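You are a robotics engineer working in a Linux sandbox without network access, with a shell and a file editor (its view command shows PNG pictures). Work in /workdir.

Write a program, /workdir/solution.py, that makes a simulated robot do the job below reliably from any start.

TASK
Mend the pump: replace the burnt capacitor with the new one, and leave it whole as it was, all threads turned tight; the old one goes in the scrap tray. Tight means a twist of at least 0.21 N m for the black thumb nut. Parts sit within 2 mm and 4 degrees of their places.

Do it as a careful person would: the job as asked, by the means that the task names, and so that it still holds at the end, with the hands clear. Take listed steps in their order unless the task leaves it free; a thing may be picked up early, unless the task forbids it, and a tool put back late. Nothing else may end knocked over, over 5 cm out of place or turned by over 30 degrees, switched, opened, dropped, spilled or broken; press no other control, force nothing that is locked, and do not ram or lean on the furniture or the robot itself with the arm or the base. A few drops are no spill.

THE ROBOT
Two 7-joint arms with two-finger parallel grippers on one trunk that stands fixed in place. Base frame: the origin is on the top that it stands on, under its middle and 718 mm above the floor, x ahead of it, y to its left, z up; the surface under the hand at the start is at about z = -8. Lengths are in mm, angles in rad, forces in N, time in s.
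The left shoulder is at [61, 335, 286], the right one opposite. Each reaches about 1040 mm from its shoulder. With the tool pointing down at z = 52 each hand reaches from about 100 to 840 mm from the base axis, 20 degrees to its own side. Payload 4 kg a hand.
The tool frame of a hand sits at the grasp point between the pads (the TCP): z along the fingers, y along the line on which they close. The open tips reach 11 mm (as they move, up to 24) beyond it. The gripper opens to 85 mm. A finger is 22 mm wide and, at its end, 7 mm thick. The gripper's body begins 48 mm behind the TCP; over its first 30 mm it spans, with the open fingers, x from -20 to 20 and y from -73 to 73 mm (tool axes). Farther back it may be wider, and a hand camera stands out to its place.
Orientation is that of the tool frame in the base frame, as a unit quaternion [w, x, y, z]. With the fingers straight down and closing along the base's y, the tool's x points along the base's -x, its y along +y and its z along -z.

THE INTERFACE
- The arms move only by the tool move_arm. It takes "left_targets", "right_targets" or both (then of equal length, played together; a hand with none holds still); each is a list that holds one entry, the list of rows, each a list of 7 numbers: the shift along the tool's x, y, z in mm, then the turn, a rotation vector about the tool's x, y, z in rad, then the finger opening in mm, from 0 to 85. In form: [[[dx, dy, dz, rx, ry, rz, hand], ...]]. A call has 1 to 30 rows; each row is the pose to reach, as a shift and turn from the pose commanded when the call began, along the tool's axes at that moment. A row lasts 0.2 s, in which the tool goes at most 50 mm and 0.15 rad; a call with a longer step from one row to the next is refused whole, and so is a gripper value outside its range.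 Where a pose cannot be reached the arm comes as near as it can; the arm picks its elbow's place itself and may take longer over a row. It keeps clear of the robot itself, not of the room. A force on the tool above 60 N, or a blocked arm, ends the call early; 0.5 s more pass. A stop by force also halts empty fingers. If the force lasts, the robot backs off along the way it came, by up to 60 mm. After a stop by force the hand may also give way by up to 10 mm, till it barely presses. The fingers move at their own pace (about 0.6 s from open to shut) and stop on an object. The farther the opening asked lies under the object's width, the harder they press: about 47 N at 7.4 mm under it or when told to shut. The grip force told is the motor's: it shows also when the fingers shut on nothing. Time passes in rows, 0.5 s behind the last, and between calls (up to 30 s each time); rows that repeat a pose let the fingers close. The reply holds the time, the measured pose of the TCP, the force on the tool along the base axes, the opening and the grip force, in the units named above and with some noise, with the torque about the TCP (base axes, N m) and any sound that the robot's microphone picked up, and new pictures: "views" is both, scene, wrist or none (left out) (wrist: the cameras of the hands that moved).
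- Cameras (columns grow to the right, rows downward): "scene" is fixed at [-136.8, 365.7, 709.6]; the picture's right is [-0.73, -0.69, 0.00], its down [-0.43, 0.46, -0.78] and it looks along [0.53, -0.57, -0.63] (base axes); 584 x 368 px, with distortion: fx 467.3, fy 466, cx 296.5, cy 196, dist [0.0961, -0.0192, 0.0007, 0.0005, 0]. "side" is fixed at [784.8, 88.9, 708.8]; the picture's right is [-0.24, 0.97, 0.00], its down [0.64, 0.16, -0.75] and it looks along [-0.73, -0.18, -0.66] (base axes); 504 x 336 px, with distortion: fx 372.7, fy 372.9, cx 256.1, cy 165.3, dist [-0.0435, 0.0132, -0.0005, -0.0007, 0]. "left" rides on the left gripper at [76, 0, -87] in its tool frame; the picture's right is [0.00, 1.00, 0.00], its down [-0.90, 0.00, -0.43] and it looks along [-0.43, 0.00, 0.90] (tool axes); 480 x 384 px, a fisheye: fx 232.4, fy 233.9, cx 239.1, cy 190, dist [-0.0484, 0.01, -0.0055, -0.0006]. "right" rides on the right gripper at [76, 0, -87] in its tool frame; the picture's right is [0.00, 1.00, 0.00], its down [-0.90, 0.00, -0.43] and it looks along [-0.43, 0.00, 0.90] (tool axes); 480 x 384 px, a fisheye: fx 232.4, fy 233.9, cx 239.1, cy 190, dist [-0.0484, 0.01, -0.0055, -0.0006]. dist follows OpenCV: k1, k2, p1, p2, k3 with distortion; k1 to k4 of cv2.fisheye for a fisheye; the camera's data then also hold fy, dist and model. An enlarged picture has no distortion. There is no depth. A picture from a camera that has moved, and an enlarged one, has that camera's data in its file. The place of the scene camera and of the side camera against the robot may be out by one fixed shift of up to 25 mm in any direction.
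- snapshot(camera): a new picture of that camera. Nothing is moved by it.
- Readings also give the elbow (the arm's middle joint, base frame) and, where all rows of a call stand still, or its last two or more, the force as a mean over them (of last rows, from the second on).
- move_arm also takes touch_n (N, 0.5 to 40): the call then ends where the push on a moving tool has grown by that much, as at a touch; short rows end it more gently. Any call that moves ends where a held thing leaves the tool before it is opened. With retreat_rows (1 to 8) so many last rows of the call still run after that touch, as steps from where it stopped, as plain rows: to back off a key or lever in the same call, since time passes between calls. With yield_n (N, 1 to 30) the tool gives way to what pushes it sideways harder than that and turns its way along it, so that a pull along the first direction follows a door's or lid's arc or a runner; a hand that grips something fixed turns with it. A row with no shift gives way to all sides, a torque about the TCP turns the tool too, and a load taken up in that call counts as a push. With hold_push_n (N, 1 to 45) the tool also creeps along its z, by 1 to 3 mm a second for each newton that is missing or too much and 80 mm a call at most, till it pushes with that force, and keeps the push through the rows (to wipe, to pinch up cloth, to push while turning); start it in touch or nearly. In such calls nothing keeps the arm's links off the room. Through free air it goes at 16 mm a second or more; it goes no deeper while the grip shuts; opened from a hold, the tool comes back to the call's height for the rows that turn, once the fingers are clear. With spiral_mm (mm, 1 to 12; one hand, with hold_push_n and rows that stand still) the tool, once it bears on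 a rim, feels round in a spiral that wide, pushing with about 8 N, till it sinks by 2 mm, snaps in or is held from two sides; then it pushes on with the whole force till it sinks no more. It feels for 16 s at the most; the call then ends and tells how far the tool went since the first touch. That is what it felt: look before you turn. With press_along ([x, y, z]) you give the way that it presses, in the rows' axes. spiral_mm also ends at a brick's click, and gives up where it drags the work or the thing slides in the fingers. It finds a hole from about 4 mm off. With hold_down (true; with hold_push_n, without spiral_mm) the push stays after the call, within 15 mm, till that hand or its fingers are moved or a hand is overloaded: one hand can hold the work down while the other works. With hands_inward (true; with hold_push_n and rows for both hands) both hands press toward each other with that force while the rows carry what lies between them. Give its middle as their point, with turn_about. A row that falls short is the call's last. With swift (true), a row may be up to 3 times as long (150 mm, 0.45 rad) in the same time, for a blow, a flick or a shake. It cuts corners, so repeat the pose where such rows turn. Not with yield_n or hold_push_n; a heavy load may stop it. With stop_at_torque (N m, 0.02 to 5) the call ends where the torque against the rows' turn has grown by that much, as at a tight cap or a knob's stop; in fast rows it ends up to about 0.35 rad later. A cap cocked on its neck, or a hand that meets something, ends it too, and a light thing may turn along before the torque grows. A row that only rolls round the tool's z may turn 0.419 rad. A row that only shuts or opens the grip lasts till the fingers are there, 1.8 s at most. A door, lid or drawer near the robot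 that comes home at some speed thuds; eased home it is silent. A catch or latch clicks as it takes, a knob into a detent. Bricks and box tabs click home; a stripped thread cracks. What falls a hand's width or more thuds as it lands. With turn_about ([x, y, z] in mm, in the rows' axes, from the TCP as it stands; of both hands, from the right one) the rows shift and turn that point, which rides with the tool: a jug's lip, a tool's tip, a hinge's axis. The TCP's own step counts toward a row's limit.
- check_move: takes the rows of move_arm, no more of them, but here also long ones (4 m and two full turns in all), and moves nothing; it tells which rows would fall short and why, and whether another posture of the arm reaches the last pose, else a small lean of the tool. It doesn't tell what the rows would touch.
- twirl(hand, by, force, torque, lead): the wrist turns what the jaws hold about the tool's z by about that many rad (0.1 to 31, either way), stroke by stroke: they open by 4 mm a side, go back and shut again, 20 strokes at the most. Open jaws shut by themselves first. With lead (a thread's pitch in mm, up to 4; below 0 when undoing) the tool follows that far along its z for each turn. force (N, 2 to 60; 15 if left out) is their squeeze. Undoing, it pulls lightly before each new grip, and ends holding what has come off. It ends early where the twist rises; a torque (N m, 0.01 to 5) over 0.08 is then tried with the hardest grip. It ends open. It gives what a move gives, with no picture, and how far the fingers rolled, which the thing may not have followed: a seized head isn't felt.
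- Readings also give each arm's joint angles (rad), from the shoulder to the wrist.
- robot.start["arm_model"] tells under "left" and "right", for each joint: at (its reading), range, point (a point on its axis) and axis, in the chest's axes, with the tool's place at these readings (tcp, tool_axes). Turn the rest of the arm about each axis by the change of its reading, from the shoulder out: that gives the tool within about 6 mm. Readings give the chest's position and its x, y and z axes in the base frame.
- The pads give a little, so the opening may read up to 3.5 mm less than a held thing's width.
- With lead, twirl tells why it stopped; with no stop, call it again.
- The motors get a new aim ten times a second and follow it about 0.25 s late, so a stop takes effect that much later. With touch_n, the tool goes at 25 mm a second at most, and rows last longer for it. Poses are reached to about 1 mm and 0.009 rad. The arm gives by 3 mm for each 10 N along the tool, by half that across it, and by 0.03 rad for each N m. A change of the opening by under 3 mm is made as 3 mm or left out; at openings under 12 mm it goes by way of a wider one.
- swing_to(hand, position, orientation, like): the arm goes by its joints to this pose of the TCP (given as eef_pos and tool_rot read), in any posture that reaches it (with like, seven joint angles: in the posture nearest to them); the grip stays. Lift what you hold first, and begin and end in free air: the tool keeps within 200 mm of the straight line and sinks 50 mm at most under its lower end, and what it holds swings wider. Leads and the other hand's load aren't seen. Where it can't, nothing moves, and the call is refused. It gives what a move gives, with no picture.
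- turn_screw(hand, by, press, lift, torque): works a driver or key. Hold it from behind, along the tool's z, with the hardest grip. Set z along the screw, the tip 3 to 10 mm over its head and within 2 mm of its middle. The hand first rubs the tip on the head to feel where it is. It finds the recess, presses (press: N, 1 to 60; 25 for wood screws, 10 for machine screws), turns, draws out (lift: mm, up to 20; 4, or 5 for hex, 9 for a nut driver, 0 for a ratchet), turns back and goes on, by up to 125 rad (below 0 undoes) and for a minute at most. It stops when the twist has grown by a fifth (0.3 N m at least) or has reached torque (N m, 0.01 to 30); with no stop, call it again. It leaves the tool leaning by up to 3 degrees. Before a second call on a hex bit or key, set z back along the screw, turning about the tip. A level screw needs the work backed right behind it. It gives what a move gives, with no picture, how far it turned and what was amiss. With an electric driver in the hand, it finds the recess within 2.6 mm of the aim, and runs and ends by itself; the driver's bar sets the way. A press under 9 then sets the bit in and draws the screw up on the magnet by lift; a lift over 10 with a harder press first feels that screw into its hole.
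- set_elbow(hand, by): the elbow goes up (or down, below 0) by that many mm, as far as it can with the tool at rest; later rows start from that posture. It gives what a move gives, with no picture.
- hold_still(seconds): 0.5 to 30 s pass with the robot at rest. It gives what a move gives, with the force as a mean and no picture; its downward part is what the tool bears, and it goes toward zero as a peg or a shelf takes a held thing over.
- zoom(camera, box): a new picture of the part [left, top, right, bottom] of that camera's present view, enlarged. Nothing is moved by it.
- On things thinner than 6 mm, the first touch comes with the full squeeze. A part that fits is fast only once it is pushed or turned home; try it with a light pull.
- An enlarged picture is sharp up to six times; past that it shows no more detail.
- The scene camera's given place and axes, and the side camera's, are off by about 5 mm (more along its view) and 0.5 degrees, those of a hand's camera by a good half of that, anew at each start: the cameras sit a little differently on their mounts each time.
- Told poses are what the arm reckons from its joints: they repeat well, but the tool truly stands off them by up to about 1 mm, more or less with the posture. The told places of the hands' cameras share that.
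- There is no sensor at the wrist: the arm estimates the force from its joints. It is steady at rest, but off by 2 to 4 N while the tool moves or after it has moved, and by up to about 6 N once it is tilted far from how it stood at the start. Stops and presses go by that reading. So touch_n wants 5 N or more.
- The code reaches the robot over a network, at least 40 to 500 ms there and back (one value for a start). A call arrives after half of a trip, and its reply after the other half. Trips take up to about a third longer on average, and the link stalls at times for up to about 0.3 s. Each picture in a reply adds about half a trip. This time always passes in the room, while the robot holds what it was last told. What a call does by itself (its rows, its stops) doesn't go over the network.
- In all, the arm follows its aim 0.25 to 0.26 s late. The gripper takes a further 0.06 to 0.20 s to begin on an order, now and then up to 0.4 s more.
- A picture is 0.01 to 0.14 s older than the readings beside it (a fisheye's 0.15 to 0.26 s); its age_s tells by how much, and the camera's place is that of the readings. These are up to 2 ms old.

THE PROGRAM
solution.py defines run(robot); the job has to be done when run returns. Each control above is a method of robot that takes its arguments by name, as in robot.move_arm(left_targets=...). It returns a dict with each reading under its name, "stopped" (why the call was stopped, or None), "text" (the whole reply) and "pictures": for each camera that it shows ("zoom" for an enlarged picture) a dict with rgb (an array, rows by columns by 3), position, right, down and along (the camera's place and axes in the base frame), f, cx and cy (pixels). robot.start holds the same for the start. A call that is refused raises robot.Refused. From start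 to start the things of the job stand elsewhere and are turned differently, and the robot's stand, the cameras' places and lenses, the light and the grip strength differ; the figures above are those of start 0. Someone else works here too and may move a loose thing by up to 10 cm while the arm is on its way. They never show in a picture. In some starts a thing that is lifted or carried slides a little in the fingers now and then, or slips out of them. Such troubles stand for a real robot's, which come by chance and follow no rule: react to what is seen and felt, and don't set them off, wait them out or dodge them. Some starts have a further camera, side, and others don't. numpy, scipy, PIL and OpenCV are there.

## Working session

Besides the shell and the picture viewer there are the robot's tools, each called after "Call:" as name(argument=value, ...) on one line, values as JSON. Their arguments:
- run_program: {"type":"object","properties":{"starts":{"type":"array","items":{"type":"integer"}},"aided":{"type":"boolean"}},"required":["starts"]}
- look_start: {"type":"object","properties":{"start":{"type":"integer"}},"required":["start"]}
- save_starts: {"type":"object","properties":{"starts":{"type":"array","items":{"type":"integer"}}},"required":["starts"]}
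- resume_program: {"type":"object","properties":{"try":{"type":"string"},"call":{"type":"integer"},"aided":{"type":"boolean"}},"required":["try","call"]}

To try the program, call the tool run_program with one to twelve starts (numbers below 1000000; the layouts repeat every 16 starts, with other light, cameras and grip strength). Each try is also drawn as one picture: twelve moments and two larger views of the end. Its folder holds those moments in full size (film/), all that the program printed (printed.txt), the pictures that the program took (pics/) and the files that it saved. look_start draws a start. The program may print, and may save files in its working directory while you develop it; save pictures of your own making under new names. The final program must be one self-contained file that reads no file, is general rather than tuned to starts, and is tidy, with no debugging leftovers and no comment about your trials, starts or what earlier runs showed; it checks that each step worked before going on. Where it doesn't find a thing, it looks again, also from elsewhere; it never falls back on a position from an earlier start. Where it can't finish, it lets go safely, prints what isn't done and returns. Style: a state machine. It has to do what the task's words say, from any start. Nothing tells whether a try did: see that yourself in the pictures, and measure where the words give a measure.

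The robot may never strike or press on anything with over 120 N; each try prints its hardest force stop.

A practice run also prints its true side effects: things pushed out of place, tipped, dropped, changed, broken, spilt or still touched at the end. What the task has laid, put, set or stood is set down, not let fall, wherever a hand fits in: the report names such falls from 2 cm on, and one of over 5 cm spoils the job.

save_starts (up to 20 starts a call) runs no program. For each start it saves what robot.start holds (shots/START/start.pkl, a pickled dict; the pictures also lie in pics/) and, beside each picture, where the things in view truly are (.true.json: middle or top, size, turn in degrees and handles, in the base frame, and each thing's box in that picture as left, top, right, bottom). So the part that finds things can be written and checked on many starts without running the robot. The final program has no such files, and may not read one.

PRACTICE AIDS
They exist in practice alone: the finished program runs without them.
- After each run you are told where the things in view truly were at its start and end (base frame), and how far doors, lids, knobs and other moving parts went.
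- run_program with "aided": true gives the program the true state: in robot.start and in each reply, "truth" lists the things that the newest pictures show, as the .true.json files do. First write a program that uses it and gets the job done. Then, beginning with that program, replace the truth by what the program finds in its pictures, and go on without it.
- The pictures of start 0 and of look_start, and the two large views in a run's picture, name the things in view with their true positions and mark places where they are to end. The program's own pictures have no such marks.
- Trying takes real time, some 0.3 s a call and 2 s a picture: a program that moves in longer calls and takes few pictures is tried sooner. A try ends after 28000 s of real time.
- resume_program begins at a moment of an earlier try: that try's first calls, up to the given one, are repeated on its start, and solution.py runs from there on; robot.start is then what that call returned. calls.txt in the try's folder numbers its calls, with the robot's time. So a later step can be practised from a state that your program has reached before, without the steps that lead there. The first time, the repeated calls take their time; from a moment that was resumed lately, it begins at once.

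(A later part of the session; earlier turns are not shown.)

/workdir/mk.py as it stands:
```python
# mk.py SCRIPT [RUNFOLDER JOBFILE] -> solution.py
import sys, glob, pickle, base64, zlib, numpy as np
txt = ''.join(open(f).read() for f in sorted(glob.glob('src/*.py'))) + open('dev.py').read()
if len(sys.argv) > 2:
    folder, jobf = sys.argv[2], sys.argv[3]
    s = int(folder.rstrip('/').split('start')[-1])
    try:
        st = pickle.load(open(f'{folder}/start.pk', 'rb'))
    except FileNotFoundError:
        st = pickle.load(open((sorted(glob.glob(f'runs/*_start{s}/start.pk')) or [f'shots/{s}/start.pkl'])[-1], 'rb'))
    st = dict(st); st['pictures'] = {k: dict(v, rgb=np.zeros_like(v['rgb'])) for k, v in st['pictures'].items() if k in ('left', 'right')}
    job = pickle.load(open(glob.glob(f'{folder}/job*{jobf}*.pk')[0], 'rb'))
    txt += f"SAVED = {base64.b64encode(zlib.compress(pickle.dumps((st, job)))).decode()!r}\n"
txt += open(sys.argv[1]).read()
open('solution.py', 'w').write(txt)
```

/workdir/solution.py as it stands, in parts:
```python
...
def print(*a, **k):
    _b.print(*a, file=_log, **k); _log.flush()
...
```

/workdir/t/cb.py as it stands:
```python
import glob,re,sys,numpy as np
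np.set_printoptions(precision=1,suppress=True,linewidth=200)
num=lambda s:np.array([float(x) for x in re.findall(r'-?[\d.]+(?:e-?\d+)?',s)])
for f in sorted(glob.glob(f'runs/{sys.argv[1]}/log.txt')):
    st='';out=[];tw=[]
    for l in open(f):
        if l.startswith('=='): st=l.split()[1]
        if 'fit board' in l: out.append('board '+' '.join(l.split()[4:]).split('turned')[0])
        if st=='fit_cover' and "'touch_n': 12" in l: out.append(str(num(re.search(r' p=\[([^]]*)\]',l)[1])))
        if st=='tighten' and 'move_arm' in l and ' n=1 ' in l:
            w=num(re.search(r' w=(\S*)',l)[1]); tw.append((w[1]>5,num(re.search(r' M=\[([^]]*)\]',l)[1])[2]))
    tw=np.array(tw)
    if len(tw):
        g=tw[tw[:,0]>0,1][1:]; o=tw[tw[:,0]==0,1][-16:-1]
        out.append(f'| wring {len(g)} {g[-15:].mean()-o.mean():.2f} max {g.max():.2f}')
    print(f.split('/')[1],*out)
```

```bash
cd /workdir; grep -n "leant\|was blocked" runs/053_*/log.txt | cut -c1-260; python3 t/cb.py '053_*' | sed 's/board.*|/|/'; grep -ho "heard[^|]*" runs/053_*/log.txt runs/052_*/log.txt | sed 's/[0-9.]\+/N/g' | sort | uniq -c; sed -n '/== plug_in/,/== pick_new #/p' runs/053_start193/log.txt | grep -v "move_arm\|swing_to" | cut -c1-150 | head -120
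```

```text
053_start179 | wring 15 0.55 max 0.78
053_start181 | wring 15 0.56 max 0.80
053_start182 | wring 15 0.55 max 0.87
053_start185 | wring 15 0.49 max 0.67
053_start186 | wring 15 0.60 max 0.80
053_start189 | wring 15 0.62 max 0.78
053_start190 | wring 15 0.41 max 0.53
053_start193 | wring 15 0.50 max 0.50
053_start220 | wring 15 0.60 max 0.59
053_start228 | wring 15 0.51 max 0.57
053_start232 | wring 15 0.48 max 0.55
053_start236 | wring 15 0.49 max 0.87
     24 heard: pop
     23 heard: snap
      1 heard: snap 
      1 heard: thud 
== plug_in #219 t=613.9 main=right size=0.945 table=-5.1 cpu=86
!! TROUBLE plug_in the new slipped out of the right hand ['plug_in', 'see_board', 'peer', 'travel', 'play']
plug_in: the new slipped out of the right hand
== recover #223 t=645.0 main=right size=0.945 table=-5.1 cpu=87
  picture v225_recover_zr
  picture v229_recover_zr
  picture v231_recover_zr
  picture v233_recover_zr
    fit new 1 found 0.26 moved [ 5.22 -4.53 -0.25] turned [-3.01  5.39  0.  ]
    fit new 1 found 0.32 moved [-1.48 18.09 -2.05] turned [-16.97   0.     0.  ]
    blades 0.23 roll -26
    blades 0.16 roll -42
  picture v235_recover_zr
  picture v237_recover_zr
  picture v239_recover_zr
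  picture v245_recover_zl
  picture v250_recover_zr
  picture v253_recover_zr
  picture v255_recover_zr
  picture v262_recover_zl
  picture v264_recover_zl
  picture v266_recover_zl
  picture v272_recover_zr
    fit new 1 found 0.22 moved [-4.04 -6.65  0.67] turned [-6.89  2.03 -0.  ]
    fit new 1 found 0.22 moved [-0.27 -0.24 -0.09] turned [-0.1  -1.14 -0.  ]
    blades 0.13 roll 71
    blades 0.14 roll -46
  picture v276_recover_zl
    fit new 1 found 0.22 moved [ 1.18  7.56 -4.24] turned [-11.2   4.4  -0. ]
    fit new 1 found 0.23 moved [-0.79 -0.17 -0.19] turned [-5.06 -2.4   0.  ]
    blades 0.15 roll -44
    blades 0.13 roll 7
!! TROUBLE recover the new is not where it was ['recover', 'search']
   place new [109.46  63.28   8.89] x [0. 0. 1.] z [1. 0. 0.]
recover: the new is not where it was
== recover #276 t=780.5 main=right size=0.945 table=-5.1 cpu=116
  picture v281_recover_zr
  picture v283_recover_zr
    fit new 1 found 0.86 moved [4.64 0.13 0.65] turned [2.01 0.11 0.  ]
    fit new 1 found 0.85 moved [0.   0.01 0.05] turned [ 0.01 -0.02  0.  ]
    blades 0.19 roll -30
    blades 0.48 roll -54
   place new [59.93 81.09 10.67] x [-0.  0.  1.] z [-0.93  0.36 -0.  ]
== pick_new #283 t=801.5 main=right size=0.945 table=-5.1 cpu=120
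== plug_in #337 t=924.0 main=right size=0.945 table=-5.1 cpu=174
  picture v342_plug_in_zr
    fit socket 1 found 0.83 moved [ 0.67 -1.21 -0.  ] turned [ 0.    0.   -0.08]
  picture v344_plug_in_zr
    fit new 1 found 0.68 moved [-0.28  0.59  0.22] turned [-0.43 -0.52  0.04]
    fit new 1 found 0.37 moved [14.09  1.24  4.47] turned [  1.14 -17.19  -0.28]
    fit new 1 found 0.68 moved [7.19 0.59 0.65] turned [  1.16 -10.09   0.25]
    fit new 1 found 0.68 moved [-7.73  0.59  1.09] turned [-2.    9.04 -0.16]
    fit new 1 found 0.66 moved [-21.29   0.59   6.29] turned [-5.03 27.53 -0.55]
    fit new 1 found 0.65 moved [ -1.17   0.98 -11.42] turned [-0.43 -0.66  0.05]
    fit new 1 found 0.68 moved [-0.    0.01  0.03] turned [-0.   -0.05  0.  ]
   place pump [224.83  29.84 168.2 ] x [ 0.1  -0.99  0.  ] z [-0.  0.  1.]
   place stud [224.83  29.84 168.2 ] x [ 0.1  -0.99  0.  ] z [-0.  0.  1.]
   place new [220.83  69.42 113.54] x [ 0.1  -0.99  0.  ] z [-0.  0.  1.]
== press_home #358 t=980.6 main=right size=0.945 table=-5.1 cpu=180
== take_cover #369 t=998.0 main=right size=0.945 table=-5.1 cpu=180
  picture v371_take_cover_zr
    fit board 1 found 0.96 moved [-0.49  0.52  0.06] turned [-0.  0.  0.]
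  picture v373_take_cover_zr
!! TROUBLE take_cover the cover slipped out of the right hand ['take_cover', 'rise', 'go', 'play']
   place pump [224.34  30.35 168.26] x [ 0.1  -0.99  0.  ] z [-0.  0.  1.]
   place stud [224.34  30.35 168.26] x [ 0.1  -0.99  0.  ] z [-0.  0.  1.]
   place cover [ 344.66 -111.94   55.35] x [-0.01 -1.   -0.  ] z [-0. -0.  1.]
   place new [220.34  69.94 113.61] x [ 0.1  -0.99  0.  ] z [-0.  0.  1.]
take_cover: the cover slipped out of the right hand
== recover #380 t=1013.2 main=right size=0.945 table=-5.1 cpu=181
  picture v382_recover_zr
  picture v384_recover_zr
   place cover [ 342.4  -106.78   55.25] x [-0.05 -1.   -0.  ] z [-0. -0.  1.]
== take_cover #384 t=1019.8 main=right size=0.945 table=-5.1 cpu=183
  picture v386_take_cover_zr
    fit board 1 found 0.91 moved [-0.12  0.21  0.1 ] turned [ 0.    0.   -0.08]
  picture v388_take_cover_zr
  picture v396_take_cover_zr
    fit cover 1 found 0.64 moved [0.27 0.05 0.13] turned [ 0.19 -0.16  0.51]
    fit cover 1 found 0.26 moved [ 4.19 -2.98  7.21] turned [-0.1   5.49  0.4 ]
    fit cover 1 found 0.64 moved [-2.52  0.05  3.69] turned [0.2  9.54 0.49]
    fit cover 1 found 0.67 moved [ 2.3   0.07 -3.68] turned [  0.21 -10.12   0.32]
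    fit cover 1 found 0.61 moved [  4.43   0.05 -12.28] turned [  0.27 -28.67   0.53]
    fit cover 1 found 0.65 moved [ -0.02   0.1  -11.6 ] turned [ 0.15 -0.38  0.31]
    fit cover 1 found 0.64 moved [ 0.11 -0.02 -0.16] turned [0.06 0.21 0.21]
   place pump [224.22  30.57 168.36] x [ 0.1 -1.   0. ] z [-0.  0.  1.]
   place stud [224.22  30.57 168.36] x [ 0.1 -1.   0. ] z [-0.  0.  1.]
   place cover [ 342.1  -106.48   55.5 ] x [-0.06 -1.    0.  ] z [-0.  0.  1.]
   place new [220.27  70.16 113.7 ] x [ 0.1 -1.   0. ] z [-0.  0.  1.]
== fit_cover #396 t=1037.3 main=right size=0.945 table=-5.1 cpu=188
  picture v398_fit_cover_zr
    fit cover 1 found 0.67 moved [0.54 0.56 0.35] turned [-0.02 -0.13  0.48]
    fit cover 1 found 0.28 moved [ 4.59 -1.15  7.61] turned [-0.33  4.46  0.45]
    fit cover 1 found 0.67 moved [-2.21  0.56  3.88] turned [-0.07  9.59  0.49]
    fit cover 1 found 0.66 moved [ 2.71  0.56 -3.64] turned [-0.03 -9.85  0.46]
    fit cover 1 found 0.66 moved [  4.8    0.57 -12.11] turned [  0.02 -28.7    0.46]
    fit cover 1 found 0.66 moved [  0.51   0.6  -11.63] turned [ 0.03 -0.16  0.5 ]
    fit cover 1 found 0.72 moved [-0.05  0.01  0.05] turned [ 0.01 -0.03 -0.03]
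  picture v408_fit_cover_zr
   place cover [224.3   30.94 167.66] x [ 0.11 -0.99  0.  ] z [-0.  0.  1.]
== take_nut #408 t=1065.2 main=right size=0.945 table=-5.1 cpu=193
  picture v410_take_nut_zr
    fit nut 1 found 0.49 moved [-0.1   0.23  4.97] turned [ 0.03 -0.07  0.11]
    fit nut 1 found 0.84 moved [-0.3   0.45  0.99] turned [-0.   -0.01 -0.14]
   place nut [ 44.11 150.6   -3.52] x [-0.87  0.5   0.  ] z [-0. -0.  1.]
== start_nut #417 t=1081.7 main=right size=0.945 table=-5.1 cpu=196
  picture v421_start_nut_zr
  picture v423_start_nut_zr
    fit nut 1 found 0.67 moved [0.32 0.23 0.74] turned [ 0.11 -0.28  0.32]
    fit nut 1 found 0.64 moved [8.47 0.27 3.05] turned [ -7.43 -27.4    0.42]
    fit nut 1 found 0.67 moved [3.22 0.23 1.03] turned [-2.38 -9.55  0.34]
    fit nut 1 found 0.70 moved [-2.58  0.22  0.9 ] turned [2.68 9.06 0.25]
    fit nut 1 found 0.32 moved [-0.36 -1.39 -5.81] turned [ -3.7   10.35 -15.12]
    fit nut 1 found 0.64 moved [ -0.07   0.28 -10.83] turned [0.06 0.02 0.44]
    fit nut 1 found 0.67 moved [-0.11  0.02  0.13] turned [0.03 0.11 0.08]
   place pump [224.35  30.21 168.26] x [ 0.11 -0.99  0.  ] z [0. 0. 1.]
   place stud [224.35  30.21 168.26] x [ 0.11 -0.99  0.  ] z [0. 0. 1.]
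   place cover [224.35  30.21 168.26] x [ 0.11 -0.99  0.  ] z [0. 0. 1.]
   place nut [224.7   30.55 173.55] x [ 0.91 -0.41  0.  ] z [-0.  0.  1.]
   place new [220.14  69.78 113.61] x [ 0.11 -0.99  0.  ] z [0. 0. 1.]
```

```bash
cd /workdir && cat > src/00_doc.py <<'EOF'
"""Mends the pump by replacing its burnt capacitor.

A state machine (Job) finds everything with the hand cameras. One hand takes the nut and the cover off, pulls the
old capacitor while the other holds the pump down, and lays it in the scrap tray. The other hand passes it the new
capacitor, which it plugs in; then the cover goes back on and the nut is turned tight. Lengths are in mm.
"""
EOF
cat src/*.py > final.py && cp final.py solution.py && cp -r src src_054 && python3 -c "import ast,sys; ast.parse(open('solution.py').read()); import solution; print('ok')" && wc -l solution.py && grep -n "open(\|truth\|pickle\|imwrite\|print(" solution.py; grep -n "#" solution.py | grep -v "# --" ; md5sum solution.py
```

```text
ok
2307 solution.py
1705:                print(f"{state}: {trouble}")
1786:        print("Not done:", "; ".join(step for step, done in steps.items() if not done) or "the hands are not at rest")
267:        self.whim, self.dice = 0.0, np.random.default_rng(0)      # after a failure, choices vary and margins shrink
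703:# The frames of the pump, the cover and the nut coincide when all is assembled: the origin lies where the stud
704:# leaves the cover, and x points at the pump's brass end. A capacitor's origin lies between its blades, x goes
705:# from one blade to the other and z points at its top.
711:NUT_TEETH = 14.8, 13.3, 11.6                         # outer and inner radius, height
712:NUT_COLLAR = 7.6, 4.1                                # outer and inner radius of the face that it stands on
714:NUT_FLAT, CAN_FLAT = math.pi / 12, math.pi / 16      # the rolls at which the fingers lie flat on them
721:# Boxes (middle, three half sizes) and cylinders (one end, the other end, radius) that contain each thing.
945:# For each thing: its edges in a view (points, and normals in the picture), the quality in which they show,
946:# whether the normals always point to the darker side, and by how many pixels they may be off.
1112:# What each thing shows from above: the quality by which a patch of it stands out; that patch's middle, its height
1113:# over the floor, its length and width, and how much of that oblong it fills; the radius of a close look; and
1114:# whether the thing's z axis then lies level.
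1205:PLAIN, PLAIN_BLADES = 0.45, 0.35        # how much of a thing's edges has to be found
1568:NUT_GRIP, COVER_GRIP, CAN_GRIP = 13.5, 28.0, 18.0     # how far the finger tips reach down each thing
1569:LEANS = (0, 0.2, -0.2, 0.35, -0.35)                  # about the line on which the fingers close
1684:TIGHT, TWIST_DOUBT = 0.21, 0.07             # N m: what counts as tight, and how far a mean reading may be off
1685:STROKE, PITCH = 5 * math.pi / 6, 1.0        # five of the nut's twelve teeth; mm for each turn
1686:HOLD_DOWN = 35.0                            # N on the board while the old capacitor is pulled
891d095ebab2f6716056cef7a1bb5276  solution.py
```

Call:
run_program(starts=[304,305,306,307,308,309,310,311,312,313,314,315])

```text
start 304: the program ran to its end; ended at 1224 s after 480 calls; force stops 1, the hardest at 60 N; side effects: none; picture: runs/054_start304/film.png
truly, at the start (base frame, mm): blue water pump middle [286.0, -41.0, 83.0], turned -76.0 degrees; grey terminal cover middle [283.0, -29.0, 136.0], turned -76.0 degrees; new capacitor middle [275.0, 95.0, 6.0], turned -91.0 degrees; black thumb nut middle [288.0, -51.0, 176.0], turned -62.0 degrees; scrap tray top [355.0, -207.0, -4.0], turned -81.0 degrees; water pump leaflet middle [505.0, -14.0, 118.0], turned -79.0 degrees; scrap tray middle [355.0, -207.0, 5.0], turned -81.0 degrees; spares block middle [243.0, 149.0, 2.0], turned -90.0 degrees
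truly, at the end (base frame, mm): blue water pump middle [288.0, -42.0, 83.0], turned -87.0 degrees; grey terminal cover middle [287.0, -30.0, 136.0], turned -87.0 degrees; new capacitor middle [286.0, -13.0, 130.0], turned 93.0 degrees; black thumb nut middle [288.0, -52.0, 174.0], turned 3.0 degrees; burnt capacitor middle [354.0, -202.0, 10.0], turned -172.0 degrees; scrap tray top [355.0, -207.0, -4.0], turned -81.0 degrees
truly, parts that move: red side cutters handle turns from 0 (shut) to 38 (open) degrees: -0 at the start, -0 to -0 on the way, -0 at the end; orange side cutters handle turns from 0 (shut) to 38 (open) degrees: 0 at the start, 0 to 0 on the way, 0 at the end
tighten: the nut is not tight yet

start 305: the program ran to its end; ended at 1126 s after 386 calls; force stops 0; side effects: none; picture: runs/054_start305/film.png
truly, at the start (base frame, mm): blue water pump middle [223.0, 41.0, 86.0], turned -84.0 degrees; grey terminal cover middle [222.0, 53.0, 138.0], turned -84.0 degrees; new capacitor middle [220.0, 168.0, 9.0], turned -69.0 degrees; black thumb nut middle [224.0, 31.0, 177.0], turned -61.0 degrees; scrap tray top [247.0, -156.0, -1.0], turned -52.0 degrees; water pump leaflet middle [461.0, 74.0, 121.0], turned -81.0 degrees; spares block middle [206.0, 248.0, 5.0], turned -54.0 degrees; scrap tray middle [247.0, -156.0, 7.0], turned -52.0 degrees
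truly, at the end (base frame, mm): blue water pump middle [223.0, 40.0, 86.0], turned -84.0 degrees; grey terminal cover middle [222.0, 51.0, 138.0], turned -84.0 degrees; new capacitor middle [220.0, 68.0, 132.0], turned 94.0 degrees; black thumb nut middle [224.0, 29.0, 176.0], turned 28.0 degrees; burnt capacitor middle [248.0, -152.0, 13.0], turned 37.0 degrees; scrap tray top [247.0, -156.0, -1.0], turned -52.0 degrees
truly, parts that move: red side cutters handle turns from 0 (shut) to 38 (open) degrees: -0 at the start, -0 to -0 on the way, -0 at the end; orange side cutters handle turns from 0 (shut) to 38 (open) degrees: 0 at the start, 0 to 0 on the way, 0 at the end
plug_in: the new capacitor has rolled in the fingers

start 306: the program ran to its end; ended at 973 s after 361 calls; force stops 0; side effects: none; picture: runs/054_start306/film.png
truly, at the start (base frame, mm): blue water pump middle [292.0, -14.0, 90.0], turned -86.0 degrees; grey terminal cover middle [291.0, -1.0, 144.0], turned -86.0 degrees; new capacitor middle [265.0, 233.0, 11.0], turned 117.0 degrees; black thumb nut middle [292.0, -24.0, 183.0], turned 109.0 degrees; scrap tray top [191.0, -277.0, 1.0], turned -100.0 degrees; water pump leaflet middle [467.0, -90.0, 125.0], turned -102.0 degrees; spares block middle [317.0, 176.0, 7.0], turned -77.0 degrees
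truly, at the end (base frame, mm): blue water pump middle [293.0, -14.0, 90.0], turned -86.0 degrees; grey terminal cover middle [291.0, -1.0, 144.0], turned -86.0 degrees; new capacitor middle [291.0, 15.0, 137.0], turned 94.0 degrees; black thumb nut middle [293.0, -25.0, 183.0], turned -102.0 degrees; burnt capacitor middle [192.0, -279.0, 16.0], turned 139.0 degrees; scrap tray top [191.0, -277.0, 1.0], turned -100.0 degrees
truly, parts that move: red side cutters handle turns from 0 (shut) to 38 (open) degrees: -0 at the start, -0 to -0 on the way, -0 at the end; orange side cutters handle turns from 0 (shut) to 38 (open) degrees: 0 at the start, 0 to 0 on the way, 0 at the end

start 307: the program ran to its end; ended at 926 s after 354 calls; force stops 0; side effects: none; picture: runs/054_start307/film.png
truly, at the start (base frame, mm): blue water pump middle [125.0, -3.0, 89.0], turned -104.0 degrees; grey terminal cover middle [128.0, 10.0, 145.0], turned -104.0 degrees; new capacitor middle [282.0, 221.0, 11.0], turned 134.0 degrees; black thumb nut middle [123.0, -13.0, 185.0], turned 63.0 degrees; scrap tray top [183.0, -240.0, -2.0], turned -73.0 degrees; water pump leaflet middle [468.0, -89.0, 117.0], turned -102.0 degrees; spares block middle [263.0, 165.0, 4.0], turned -92.0 degrees
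truly, at the end (base frame, mm): blue water pump middle [125.0, -3.0, 89.0], turned -104.0 degrees; grey terminal cover middle [129.0, 9.0, 145.0], turned -104.0 degrees; new capacitor middle [133.0, 27.0, 138.0], turned -103.0 degrees; black thumb nut middle [123.0, -13.0, 185.0], turned 38.0 degrees; burnt capacitor middle [181.0, -242.0, 12.0], turned -13.0 degrees; scrap tray top [183.0, -240.0, -2.0], turned -73.0 degrees
truly, parts that move: red side cutters handle turns from 0 (shut) to 38 (open) degrees: -0 at the start, -0 to -0 on the way, -0 at the end; orange side cutters handle turns from 0 (shut) to 38 (open) degrees: 0 at the start, 0 to 0 on the way, 0 at the end

start 308: the program ran to its end; ended at 1255 s after 438 calls; force stops 0; side effects: none; picture: runs/054_start308/film.png
truly, at the start (base frame, mm): blue water pump middle [204.0, 372.0, 95.0], turned 72.0 degrees; grey terminal cover middle [199.0, 359.0, 156.0], turned 72.0 degrees; new capacitor middle [16.0, 66.0, 6.0], turned 69.0 degrees; black thumb nut middle [207.0, 384.0, 200.0], turned 72.0 degrees; scrap tray top [118.0, 634.0, -6.0], turned 63.0 degrees
truly, at the end (base frame, mm): blue water pump middle [204.0, 373.0, 95.0], turned 72.0 degrees; grey terminal cover middle [200.0, 360.0, 156.0], turned 72.0 degrees; new capacitor middle [193.0, 341.0, 150.0], turned -109.0 degrees; black thumb nut middle [207.0, 384.0, 200.0], turned -66.0 degrees; burnt capacitor middle [120.0, 636.0, 10.0], turned -26.0 degrees; scrap tray top [118.0, 634.0, -6.0], turned 63.0 degrees
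truly, parts that move: red side cutters handle turns from 0 (shut) to 38 (open) degrees: -0 at the start, -0 to -0 on the way, -0 at the end
hand_over: the new slipped out of the right hand
take_cover: the cover slipped out of the left hand
take_nut: the left hand has no proper hold of the nut
take_nut: the nut is not where it was

start 309: the program ran to its end; ended at 951 s after 350 calls; force stops 0; side effects: none; picture: runs/054_start309/film.png
truly, at the start (base frame, mm): blue water pump middle [153.0, -109.0, 86.0], turned -68.0 degrees; grey terminal cover middle [148.0, -98.0, 141.0], turned -68.0 degrees; new capacitor middle [307.0, 75.0, 6.0], turned -143.0 degrees; black thumb nut middle [157.0, -119.0, 183.0], turned -100.0 degrees; scrap tray top [303.0, -297.0, -5.0], turned -81.0 degrees; water pump leaflet middle [474.0, -90.0, 115.0], turned -85.0 degrees; red side cutters middle [678.0, -40.0, 0.0], turned 50.0 degrees; red side cutters handle middle [688.0, -64.0, 0.0], turned to -0.0 degrees (shut 0.0, open 38.0); scrap tray middle [303.0, -297.0, 4.0], turned -81.0 degrees; emery paper middle [721.0, -104.0, -7.0], its own corners [[744.0, -54.0, -8.0], [674.0, -132.0, -6.0], [697.0, -153.0, -5.0], [768.0, -76.0, -8.0]], 100% lying open; spares block middle [275.0, 131.0, 1.0], turned -88.0 degrees; work cloth middle [609.0, 141.0, -8.0], its own corners [[295.0, 513.0, -7.0], [414.0, -294.0, -8.0], [885.0, -191.0, -9.0], [813.0, 542.0, -8.0]], 100% lying open; orange side cutters middle [745.0, -117.0, -1.0], turned -137.0 degrees
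truly, at the end (base frame, mm): blue water pump middle [153.0, -110.0, 86.0], turned -68.0 degrees; grey terminal cover middle [148.0, -99.0, 141.0], turned -68.0 degrees; new capacitor middle [142.0, -82.0, 136.0], turned -69.0 degrees; black thumb nut middle [157.0, -120.0, 181.0], turned 55.0 degrees; burnt capacitor middle [299.0, -293.0, 10.0], turned -171.0 degrees; scrap tray top [303.0, -297.0, -5.0], turned -81.0 degrees
truly, parts that move: red side cutters handle turns from 0 (shut) to 38 (open) degrees: -0 at the start, -0 to -0 on the way, -0 at the end; orange side cutters handle turns from 0 (shut) to 38 (open) degrees: 0 at the start, 0 to 0 on the way, 0 at the end

start 310: the program ran to its end; ended at 1101 s after 376 calls; force stops 0; side effects: none; picture: runs/054_start310/film.png
truly, at the start (base frame, mm): blue water pump middle [149.0, 31.0, 91.0], turned -105.0 degrees; grey terminal cover middle [152.0, 43.0, 149.0], turned -105.0 degrees; new capacitor middle [373.0, 149.0, 8.0], turned 145.0 degrees; black thumb nut middle [146.0, 20.0, 190.0], turned -10.0 degrees; scrap tray top [243.0, -222.0, -4.0], turned -73.0 degrees; water pump leaflet middle [453.0, -42.0, 122.0], turned -100.0 degrees; spares block middle [277.0, 188.0, 3.0], turned -112.0 degrees
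truly, at the end (base frame, mm): blue water pump middle [148.0, 30.0, 91.0], turned -105.0 degrees; grey terminal cover middle [152.0, 43.0, 149.0], turned -105.0 degrees; new capacitor middle [157.0, 61.0, 142.0], turned 75.0 degrees; black thumb nut middle [146.0, 20.0, 189.0], turned 137.0 degrees; burnt capacitor middle [248.0, -229.0, 12.0], turned -133.0 degrees; scrap tray top [243.0, -222.0, -4.0], turned -73.0 degrees
truly, parts that move: red side cutters handle turns from 0 (shut) to 38 (open) degrees: -0 at the start, -0 to -0 on the way, -0 at the end; orange side cutters handle turns from 0 (shut) to 38 (open) degrees: 0 at the start, 0 to 0 on the way, 0 at the end
plug_in: the new capacitor has rolled in the fingers

start 311: the program ran to its end; ended at 1132 s after 406 calls; force stops 0; side effects: none; picture: runs/054_start311/film.png
truly, at the start (base frame, mm): blue water pump middle [267.0, -32.0, 90.0], turned -98.0 degrees; grey terminal cover middle [269.0, -19.0, 145.0], turned -98.0 degrees; new capacitor middle [245.0, 219.0, 11.0], turned 132.0 degrees; black thumb nut middle [266.0, -42.0, 185.0], turned -98.0 degrees; scrap tray top [286.0, -289.0, -2.0], turned -58.0 degrees; water pump leaflet middle [477.0, -10.0, 118.0], turned -80.0 degrees; scrap tray middle [286.0, -289.0, 7.0], turned -58.0 degrees; spares block middle [210.0, 161.0, 4.0], turned -99.0 degrees; work cloth middle [592.0, 232.0, -6.0], its own corners [[247.0, 576.0, -5.0], [435.0, -218.0, -6.0], [895.0, -75.0, -6.0], [761.0, 648.0, -5.0]], 100% lying open
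truly, at the end (base frame, mm): blue water pump middle [268.0, -32.0, 90.0], turned -98.0 degrees; grey terminal cover middle [269.0, -19.0, 145.0], turned -98.0 degrees; new capacitor middle [272.0, -2.0, 138.0], turned -99.0 degrees; black thumb nut middle [266.0, -43.0, 185.0], turned 18.0 degrees; burnt capacitor middle [288.0, -288.0, 13.0], turned 63.0 degrees; scrap tray top [286.0, -289.0, -2.0], turned -58.0 degrees
truly, parts that move: red side cutters handle turns from 0 (shut) to 38 (open) degrees: 0 at the start, 0 to 0 on the way, 0 at the end; orange side cutters handle turns from 0 (shut) to 38 (open) degrees: 0 at the start, 0 to 0 on the way, 0 at the end
take_cover: the left hand met something on its way in

start 312: the program ran to its end; ended at 1046 s after 414 calls; force stops 0; side effects: none; picture: runs/054_start312/film.png
truly, at the start (base frame, mm): blue water pump middle [131.0, 16.0, 97.0], turned 87.0 degrees; grey terminal cover middle [130.0, 3.0, 155.0], turned 87.0 degrees; new capacitor middle [-9.0, -88.0, 14.0], turned -93.0 degrees; black thumb nut middle [132.0, 28.0, 196.0], turned -95.0 degrees; scrap tray top [15.0, 203.0, 2.0], turned 90.0 degrees
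truly, at the end (base frame, mm): blue water pump middle [132.0, 17.0, 97.0], turned 86.0 degrees; grey terminal cover middle [131.0, 3.0, 154.0], turned 86.0 degrees; new capacitor middle [130.0, -15.0, 149.0], turned -95.0 degrees; black thumb nut middle [133.0, 28.0, 195.0], turned 141.0 degrees; burnt capacitor middle [18.0, 199.0, 18.0], turned 90.0 degrees; scrap tray top [15.0, 203.0, 2.0], turned 90.0 degrees
truly, parts that move: red side cutters handle turns from 0 (shut) to 38 (open) degrees: -0 at the start, -0 to -0 on the way, -0 at the end

start 313: the program ran to its end; ended at 958 s after 355 calls; force stops 0; side effects: none; picture: runs/054_start313/film.png
truly, at the start (base frame, mm): blue water pump middle [192.0, -43.0, 88.0], turned -98.0 degrees; grey terminal cover middle [194.0, -31.0, 142.0], turned -98.0 degrees; new capacitor middle [289.0, 163.0, 12.0], turned 76.0 degrees; black thumb nut middle [191.0, -54.0, 180.0], turned -98.0 degrees; scrap tray top [254.0, -263.0, -1.0], turned -104.0 degrees; water pump leaflet middle [461.0, 10.0, 120.0], turned -77.0 degrees; scrap tray middle [254.0, -263.0, 9.0], turned -104.0 degrees
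truly, at the end (base frame, mm): blue water pump middle [192.0, -43.0, 88.0], turned -98.0 degrees; grey terminal cover middle [194.0, -32.0, 142.0], turned -98.0 degrees; new capacitor middle [196.0, -14.0, 135.0], turned 83.0 degrees; black thumb nut middle [191.0, -54.0, 180.0], turned -15.0 degrees; burnt capacitor middle [251.0, -267.0, 14.0], turned 167.0 degrees; scrap tray top [254.0, -263.0, -1.0], turned -104.0 degrees
truly, parts that move: red side cutters handle turns from 0 (shut) to 38 (open) degrees: 0 at the start, 0 to 0 on the way, 0 at the end; orange side cutters handle turns from 0 (shut) to 38 (open) degrees: -0 at the start, -0 to -0 on the way, -0 at the end

start 314: the program ran to its end; ended at 1032 s after 368 calls; force stops 0; side effects: none; picture: runs/054_start314/film.png
truly, at the start (base frame, mm): blue water pump middle [259.0, 14.0, 91.0], turned -108.0 degrees; grey terminal cover middle [263.0, 26.0, 145.0], turned -108.0 degrees; new capacitor middle [290.0, 211.0, 13.0], turned -10.0 degrees; black thumb nut middle [256.0, 4.0, 184.0], turned -108.0 degrees; scrap tray top [260.0, -241.0, 3.0], turned -85.0 degrees; water pump leaflet middle [471.0, -9.0, 126.0], turned -91.0 degrees; spares block middle [239.0, 208.0, 9.0], turned -98.0 degrees
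truly, at the end (base frame, mm): blue water pump middle [260.0, 14.0, 91.0], turned -108.0 degrees; grey terminal cover middle [264.0, 26.0, 145.0], turned -108.0 degrees; new capacitor middle [269.0, 42.0, 139.0], turned -106.0 degrees; black thumb nut middle [257.0, 4.0, 184.0], turned -31.0 degrees; burnt capacitor middle [259.0, -242.0, 17.0], turned 154.0 degrees; scrap tray top [260.0, -241.0, 3.0], turned -85.0 degrees
truly, parts that move: red side cutters handle turns from 0 (shut) to 38 (open) degrees: -0 at the start, -0 to -0 on the way, -0 at the end; orange side cutters handle turns from 0 (shut) to 38 (open) degrees: -0 at the start, -0 to -0 on the way, -0 at the end

start 315: the program ran to its end; ended at 1035 s after 373 calls; force stops 0; side effects: none; picture: runs/054_start315/film.png
truly, at the start (base frame, mm): blue water pump middle [194.0, -153.0, 94.0], turned -13.0 degrees; grey terminal cover middle [181.0, -150.0, 149.0], turned -13.0 degrees; new capacitor middle [303.0, 78.0, 13.0], turned -19.0 degrees; black thumb nut middle [204.0, -156.0, 188.0], turned -13.0 degrees; scrap tray top [314.0, -347.0, 2.0], turned -62.0 degrees; water pump leaflet middle [483.0, -113.0, 126.0], turned -77.0 degrees; scrap tray middle [314.0, -347.0, 10.0], turned -62.0 degrees
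truly, at the end (base frame, mm): blue water pump middle [194.0, -153.0, 94.0], turned -13.0 degrees; grey terminal cover middle [182.0, -151.0, 149.0], turned -13.0 degrees; new capacitor middle [165.0, -147.0, 143.0], turned 167.0 degrees; black thumb nut middle [205.0, -156.0, 188.0], turned 162.0 degrees; burnt capacitor middle [296.0, -343.0, 17.0], turned -125.0 degrees; scrap tray top [314.0, -347.0, 2.0], turned -62.0 degrees
truly, parts that move: red side cutters handle turns from 0 (shut) to 38 (open) degrees: -0 at the start, -0 to -0 on the way, -0 at the end; orange side cutters handle turns from 0 (shut) to 38 (open) degrees: 0 at the start, 0 to 0 on the way, 0 at the end
```

```bash
cd /workdir; ls runs/054_start304 | head; cat runs/054_start304/printed.txt; wc -l runs/054_start304/calls.txt; sed -n '330,480p' runs/054_start304/calls.txt | cut -c1-160 | awk 'NR%1==0' | head -160; grep -n -i "stop" runs/054_start304/calls.txt | cut -c1-200 | head -30
```

```text
calls.txt
film
film.png
pics
printed.txt
solution.py
tighten: the nut is not tight yet
480 runs/054_start304/calls.txt
330 941.9 s move_arm
331 943.2 s move_arm
332 944.5 s move_arm
333 947.1 s swing_to
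334 948.1 s move_arm
335 948.3 s zoom
336 948.9 s zoom
337 951.2 s move_arm
338 952.2 s move_arm
339 955.0 s move_arm
340 963.9 s twirl
341 968.8 s move_arm
342 977.7 s twirl
343 982.7 s move_arm
344 991.6 s twirl
345 996.5 s move_arm
346 997.6 s move_arm
347 998.8 s move_arm
348 1001.4 s swing_to
349 1002.4 s move_arm
350 1002.6 s zoom
351 1003.0 s zoom
352 1005.4 s move_arm
353 1006.3 s move_arm
354 1009.0 s move_arm
355 1018.0 s twirl
356 1022.9 s move_arm
357 1032.0 s twirl
358 1037.0 s move_arm
359 1046.2 s twirl
360 1051.2 s move_arm
361 1052.4 s move_arm
362 1053.5 s move_arm
363 1056.1 s swing_to
364 1057.1 s move_arm
365 1057.3 s zoom
366 1057.7 s zoom
367 1060.1 s move_arm
368 1061.0 s move_arm
369 1064.0 s move_arm
370 1072.9 s twirl
371 1077.8 s move_arm
372 1094.5 s twirl
373 1095.4 s move_arm
374 1096.4 s move_arm
375 1097.3 s move_arm
376 1098.2 s move_arm
377 1099.2 s move_arm
378 1100.2 s move_arm
379 1101.1 s move_arm
380 1102.0 s move_arm
381 1103.0 s move_arm
382 1103.9 s move_arm
383 1104.8 s move_arm
384 1105.8 s move_arm
385 1106.7 s move_arm
386 1107.7 s move_arm
387 1108.6 s move_arm
388 1109.9 s move_arm
389 1111.2 s move_arm
390 1112.2 s move_arm
391 1113.1 s move_arm
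392 1114.0 s move_arm
393 1115.0 s move_arm
394 1115.9 s move_arm
395 1116.9 s move_arm
396 1117.9 s move_arm
397 1118.8 s move_arm
398 1119.8 s move_arm
399 1121.5 s move_arm
400 1122.4 s move_arm
401 1123.4 s move_arm
402 1124.3 s move_arm
403 1125.2 s move_arm
404 1126.2 s move_arm
405 1127.2 s move_arm
406 1128.1 s move_arm
407 1129.1 s move_arm
408 1130.0 s move_arm
409 1131.0 s move_arm
410 1131.9 s move_arm
411 1132.8 s move_arm
412 1133.8 s move_arm
413 1134.7 s move_arm
414 1135.6 s move_arm
415 1136.6 s move_arm
416 1137.5 s move_arm
417 1138.5 s move_arm
418 1139.5 s move_arm
419 1140.4 s move_arm
420 1141.3 s move_arm
421 1142.3 s move_arm
422 1143.2 s move_arm
423 1144.2 s move_arm
424 1145.1 s move_arm
425 1146.1 s move_arm
426 1147.0 s move_arm
427 1148.0 s move_arm
428 1148.9 s move_arm
429 1149.9 s move_arm
430 1152.6 s move_arm
431 1153.8 s move_arm
432 1156.4 s move_arm
433 1159.0 s move_arm
434 1159.2 s zoom
435 1159.6 s zoom
436 1161.6 s move_arm
437 1162.6 s move_arm
438 1163.7 s move_arm
439 1164.8 s move_arm
440 1167.6 s move_arm
441 1179.7 s twirl
442 1180.6 s move_arm
443 1181.6 s move_arm
444 1182.6 s move_arm
445 1183.6 s move_arm
446 1184.6 s move_arm
447 1185.6 s move_arm
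448 1186.6 s move_arm
449 1187.6 s move_arm
450 1188.6 s move_arm
451 1189.5 s move_arm
452 1190.5 s move_arm
453 1191.4 s move_arm
454 1192.3 s move_arm
455 1193.3 s move_arm
456 1194.2 s move_arm
457 1195.6 s move_arm
458 1196.7 s move_arm
459 1197.6 s move_arm
460 1198.6 s move_arm
461 1199.5 s move_arm
462 1200.4 s move_arm
463 1201.4 s move_arm
464 1202.4 s move_arm
465 1203.3 s move_arm
466 1204.3 s move_arm
467 1205.2 s move_arm
468 1206.1 s move_arm
469 1207.1 s move_arm
470 1208.8 s move_arm
471 1209.8 s move_arm
472 1210.7 s move_arm
473 1211.7 s move_arm
474 1214.3 s move_arm
475 1215.4 s move_arm
476 1216.8 s move_arm
477 1217.1 s zoom
478 1217.5 s zoom
479 1221.0 s move_arm
480 1223.5 s move_arm
```

View /workdir/runs/054_start304/film.png

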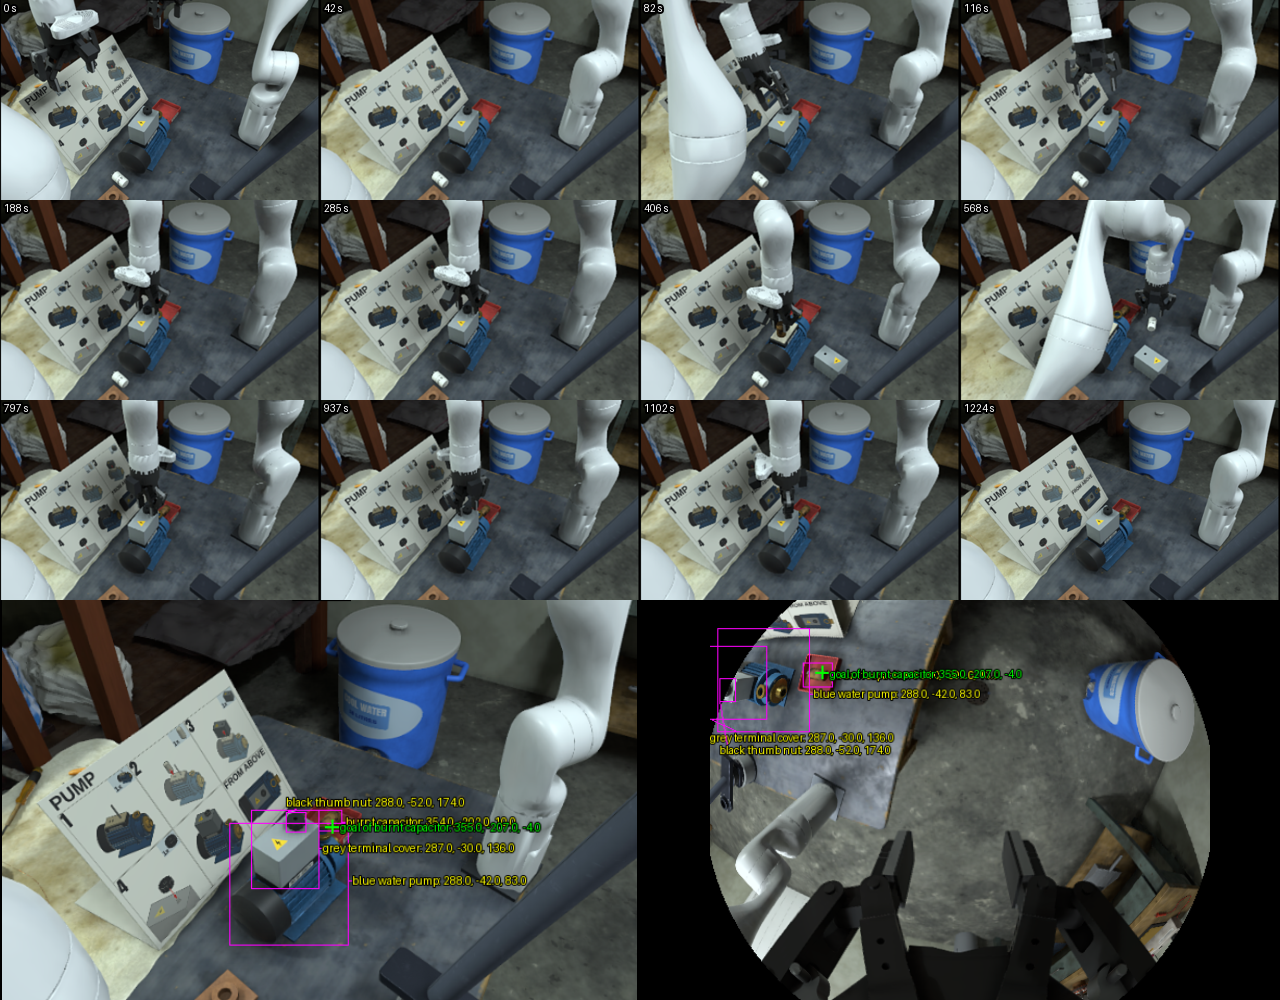

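```bash
cd /workdir && python3 mk.py go.py
```

```text
(no output)
```

Call:
run_program(starts=[304,192,208,209,224,225], aided=true)

```text
start 304: the program ran to its end; ended at 1164 s after 456 calls; force stops 0; side effects: none; picture: runs/055_start304/film.png
truly, at the start (base frame, mm): blue water pump middle [286.0, -41.0, 83.0], turned -76.0 degrees; grey terminal cover middle [283.0, -29.0, 136.0], turned -76.0 degrees; new capacitor middle [275.0, 95.0, 6.0], turned -91.0 degrees; black thumb nut middle [288.0, -51.0, 176.0], turned -62.0 degrees; scrap tray top [355.0, -207.0, -4.0], turned -81.0 degrees; water pump leaflet middle [505.0, -14.0, 118.0], turned -79.0 degrees; scrap tray middle [355.0, -207.0, 5.0], turned -81.0 degrees; spares block middle [243.0, 149.0, 2.0], turned -90.0 degrees
truly, at the end (base frame, mm): blue water pump middle [286.0, -41.0, 83.0], turned -76.0 degrees; grey terminal cover middle [284.0, -30.0, 136.0], turned -76.0 degrees; new capacitor middle [279.0, -13.0, 130.0], turned 104.0 degrees; black thumb nut middle [289.0, -51.0, 174.0], turned 50.0 degrees; burnt capacitor middle [357.0, -204.0, 10.0], turned 9.0 degrees; scrap tray top [355.0, -207.0, -4.0], turned -81.0 degrees
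truly, parts that move: red side cutters handle turns from 0 (shut) to 38 (open) degrees: -0 at the start, -0 to -0 on the way, -0 at the end; orange side cutters handle turns from 0 (shut) to 38 (open) degrees: 0 at the start, 0 to 0 on the way, 0 at the end
END finish 1164.2 right

start 192: the program ran to its end; ended at 1037 s after 410 calls; force stops 0; side effects: none; picture: runs/055_start192/film.png
truly, at the start (base frame, mm): blue water pump middle [286.0, -41.0, 83.0], turned -76.0 degrees; grey terminal cover middle [283.0, -29.0, 136.0], turned -76.0 degrees; new capacitor middle [275.0, 95.0, 6.0], turned -91.0 degrees; black thumb nut middle [288.0, -51.0, 176.0], turned -62.0 degrees; scrap tray top [355.0, -207.0, -4.0], turned -81.0 degrees; scrap tray middle [355.0, -207.0, 5.0], turned -81.0 degrees; water pump leaflet middle [505.0, -14.0, 118.0], turned -79.0 degrees; spares block middle [243.0, 149.0, 2.0], turned -90.0 degrees
truly, at the end (base frame, mm): blue water pump middle [286.0, -41.0, 83.0], turned -76.0 degrees; grey terminal cover middle [283.0, -30.0, 136.0], turned -76.0 degrees; new capacitor middle [279.0, -13.0, 130.0], turned 105.0 degrees; black thumb nut middle [289.0, -51.0, 174.0], turned 38.0 degrees; burnt capacitor middle [352.0, -203.0, 10.0], turned -171.0 degrees; scrap tray top [355.0, -207.0, -4.0], turned -81.0 degrees
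truly, parts that move: red side cutters handle turns from 0 (shut) to 38 (open) degrees: -0 at the start, -0 to -0 on the way, -0 at the end; orange side cutters handle turns from 0 (shut) to 38 (open) degrees: 0 at the start, 0 to 0 on the way, 0 at the end
END finish 1037.3 right

start 208: the program ran to its end; ended at 1200 s after 520 calls; force stops 0; side effects: none; picture: runs/055_start208/film.png
truly, at the start (base frame, mm): blue water pump middle [286.0, -41.0, 83.0], turned -76.0 degrees; grey terminal cover middle [283.0, -29.0, 136.0], turned -76.0 degrees; new capacitor middle [275.0, 95.0, 6.0], turned -91.0 degrees; black thumb nut middle [288.0, -51.0, 176.0], turned -62.0 degrees; scrap tray top [355.0, -207.0, -4.0], turned -81.0 degrees; water pump leaflet middle [505.0, -13.0, 118.0], turned -79.0 degrees; scrap tray middle [355.0, -207.0, 5.0], turned -81.0 degrees; spares block middle [243.0, 149.0, 2.0], turned -90.0 degrees
truly, at the end (base frame, mm): blue water pump middle [285.0, -41.0, 83.0], turned -77.0 degrees; grey terminal cover middle [282.0, -29.0, 136.0], turned -77.0 degrees; new capacitor middle [279.0, -13.0, 130.0], turned -79.0 degrees; black thumb nut middle [287.0, -51.0, 174.0], turned -120.0 degrees; burnt capacitor middle [349.0, -205.0, 10.0], turned -172.0 degrees; scrap tray top [355.0, -207.0, -4.0], turned -81.0 degrees
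truly, parts that move: red side cutters handle turns from 0 (shut) to 38 (open) degrees: -0 at the start, -0 to -0 on the way, -0 at the end; orange side cutters handle turns from 0 (shut) to 38 (open) degrees: 0 at the start, 0 to 0 on the way, 0 at the end
park_nut#107: the nut slipped out of the right hand
fit_cover#306: the cover does not go in
END finish 1199.5 right

start 209: the program ran to its end; ended at 1059 s after 364 calls; force stops 0; side effects: none; picture: runs/055_start209/film.png
truly, at the start (base frame, mm): blue water pump middle [223.0, 41.0, 86.0], turned -84.0 degrees; grey terminal cover middle [222.0, 53.0, 138.0], turned -84.0 degrees; new capacitor middle [220.0, 168.0, 9.0], turned -69.0 degrees; black thumb nut middle [224.0, 31.0, 177.0], turned -61.0 degrees; scrap tray top [247.0, -156.0, -1.0], turned -52.0 degrees; water pump leaflet middle [461.0, 74.0, 121.0], turned -81.0 degrees; scrap tray middle [247.0, -156.0, 7.0], turned -52.0 degrees; spares block middle [206.0, 248.0, 5.0], turned -54.0 degrees
truly, at the end (base frame, mm): blue water pump middle [224.0, 40.0, 86.0], turned -84.0 degrees; grey terminal cover middle [223.0, 52.0, 138.0], turned -84.0 degrees; new capacitor middle [221.0, 69.0, 132.0], turned -85.0 degrees; black thumb nut middle [225.0, 30.0, 176.0], turned 17.0 degrees; burnt capacitor middle [247.0, -154.0, 13.0], turned 38.0 degrees; scrap tray top [247.0, -156.0, -1.0], turned -52.0 degrees
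truly, parts that move: red side cutters handle turns from 0 (shut) to 38 (open) degrees: -0 at the start, -0 to -0 on the way, -0 at the end; orange side cutters handle turns from 0 (shut) to 38 (open) degrees: 0 at the start, 0 to 0 on the way, 0 at the end
END finish 1058.5 right

start 224: the program ran to its end; ended at 817 s after 343 calls; force stops 0; side effects: none; picture: runs/055_start224/film.png
truly, at the start (base frame, mm): blue water pump middle [286.0, -41.0, 83.0], turned -76.0 degrees; grey terminal cover middle [283.0, -29.0, 136.0], turned -76.0 degrees; new capacitor middle [275.0, 95.0, 6.0], turned -91.0 degrees; black thumb nut middle [288.0, -51.0, 176.0], turned -62.0 degrees; scrap tray top [355.0, -207.0, -4.0], turned -81.0 degrees; water pump leaflet middle [505.0, -13.0, 118.0], turned -79.0 degrees; spares block middle [243.0, 149.0, 2.0], turned -90.0 degrees; work cloth middle [615.0, 231.0, -7.0], its own corners [[263.0, 567.0, -6.0], [468.0, -223.0, -7.0], [925.0, -70.0, -7.0], [774.0, 651.0, -6.0]], 100% lying open; scrap tray middle [355.0, -207.0, 5.0], turned -81.0 degrees
truly, at the end (base frame, mm): blue water pump middle [286.0, -41.0, 83.0], turned -76.0 degrees; grey terminal cover middle [179.0, 124.0, 26.0], turned -53.0 degrees; new capacitor middle [279.0, -13.0, 130.0], turned 104.0 degrees; black thumb nut middle [49.0, 159.0, 0.0], turned -30.0 degrees; burnt capacitor middle [355.0, -206.0, 10.0], turned -170.0 degrees; scrap tray top [355.0, -207.0, -4.0], turned -81.0 degrees
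truly, parts that move: red side cutters handle turns from 0 (shut) to 38 (open) degrees: -0 at the start, -0 to -0 on the way, -0 at the end; orange side cutters handle turns from 0 (shut) to 38 (open) degrees: 0 at the start, 0 to 0 on the way, 0 at the end
take_cover#243: the cover slipped out of the right hand
fit_cover#319: the cover slipped out of the right hand
turn_cover#340: the right hand finds no room there
turn_cover#340: the left hand finds no room there
turn_cover#340: the right hand finds no room there
turn_cover#340: the left hand finds no room there
turn_cover#340: the right hand finds no room there
turn_cover#340: the left hand finds no room there
turn_cover#340: the right hand finds no room there
turn_cover#340: the left hand finds no room there
END give_up 816.8 left

start 225: the program ran to its end; ended at 1136 s after 410 calls; force stops 0; side effects: none; picture: runs/055_start225/film.png
truly, at the start (base frame, mm): blue water pump middle [223.0, 41.0, 86.0], turned -84.0 degrees; grey terminal cover middle [222.0, 53.0, 138.0], turned -84.0 degrees; new capacitor middle [220.0, 168.0, 9.0], turned -69.0 degrees; black thumb nut middle [224.0, 31.0, 177.0], turned -61.0 degrees; scrap tray top [247.0, -156.0, -1.0], turned -52.0 degrees; water pump leaflet middle [461.0, 74.0, 121.0], turned -81.0 degrees; spares block middle [206.0, 248.0, 5.0], turned -54.0 degrees; scrap tray middle [247.0, -156.0, 7.0], turned -52.0 degrees
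truly, at the end (base frame, mm): blue water pump middle [223.0, 40.0, 86.0], turned -84.0 degrees; grey terminal cover middle [222.0, 53.0, 138.0], turned -84.0 degrees; new capacitor middle [221.0, 69.0, 132.0], turned -85.0 degrees; black thumb nut middle [224.0, 30.0, 176.0], turned 25.0 degrees; burnt capacitor middle [245.0, -154.0, 13.0], turned 39.0 degrees; scrap tray top [247.0, -156.0, -1.0], turned -52.0 degrees
truly, parts that move: red side cutters handle turns from 0 (shut) to 38 (open) degrees: -0 at the start, -0 to -0 on the way, -0 at the end; orange side cutters handle turns from 0 (shut) to 38 (open) degrees: 0 at the start, 0 to 0 on the way, 0 at the end
END finish 1136.3 right
```

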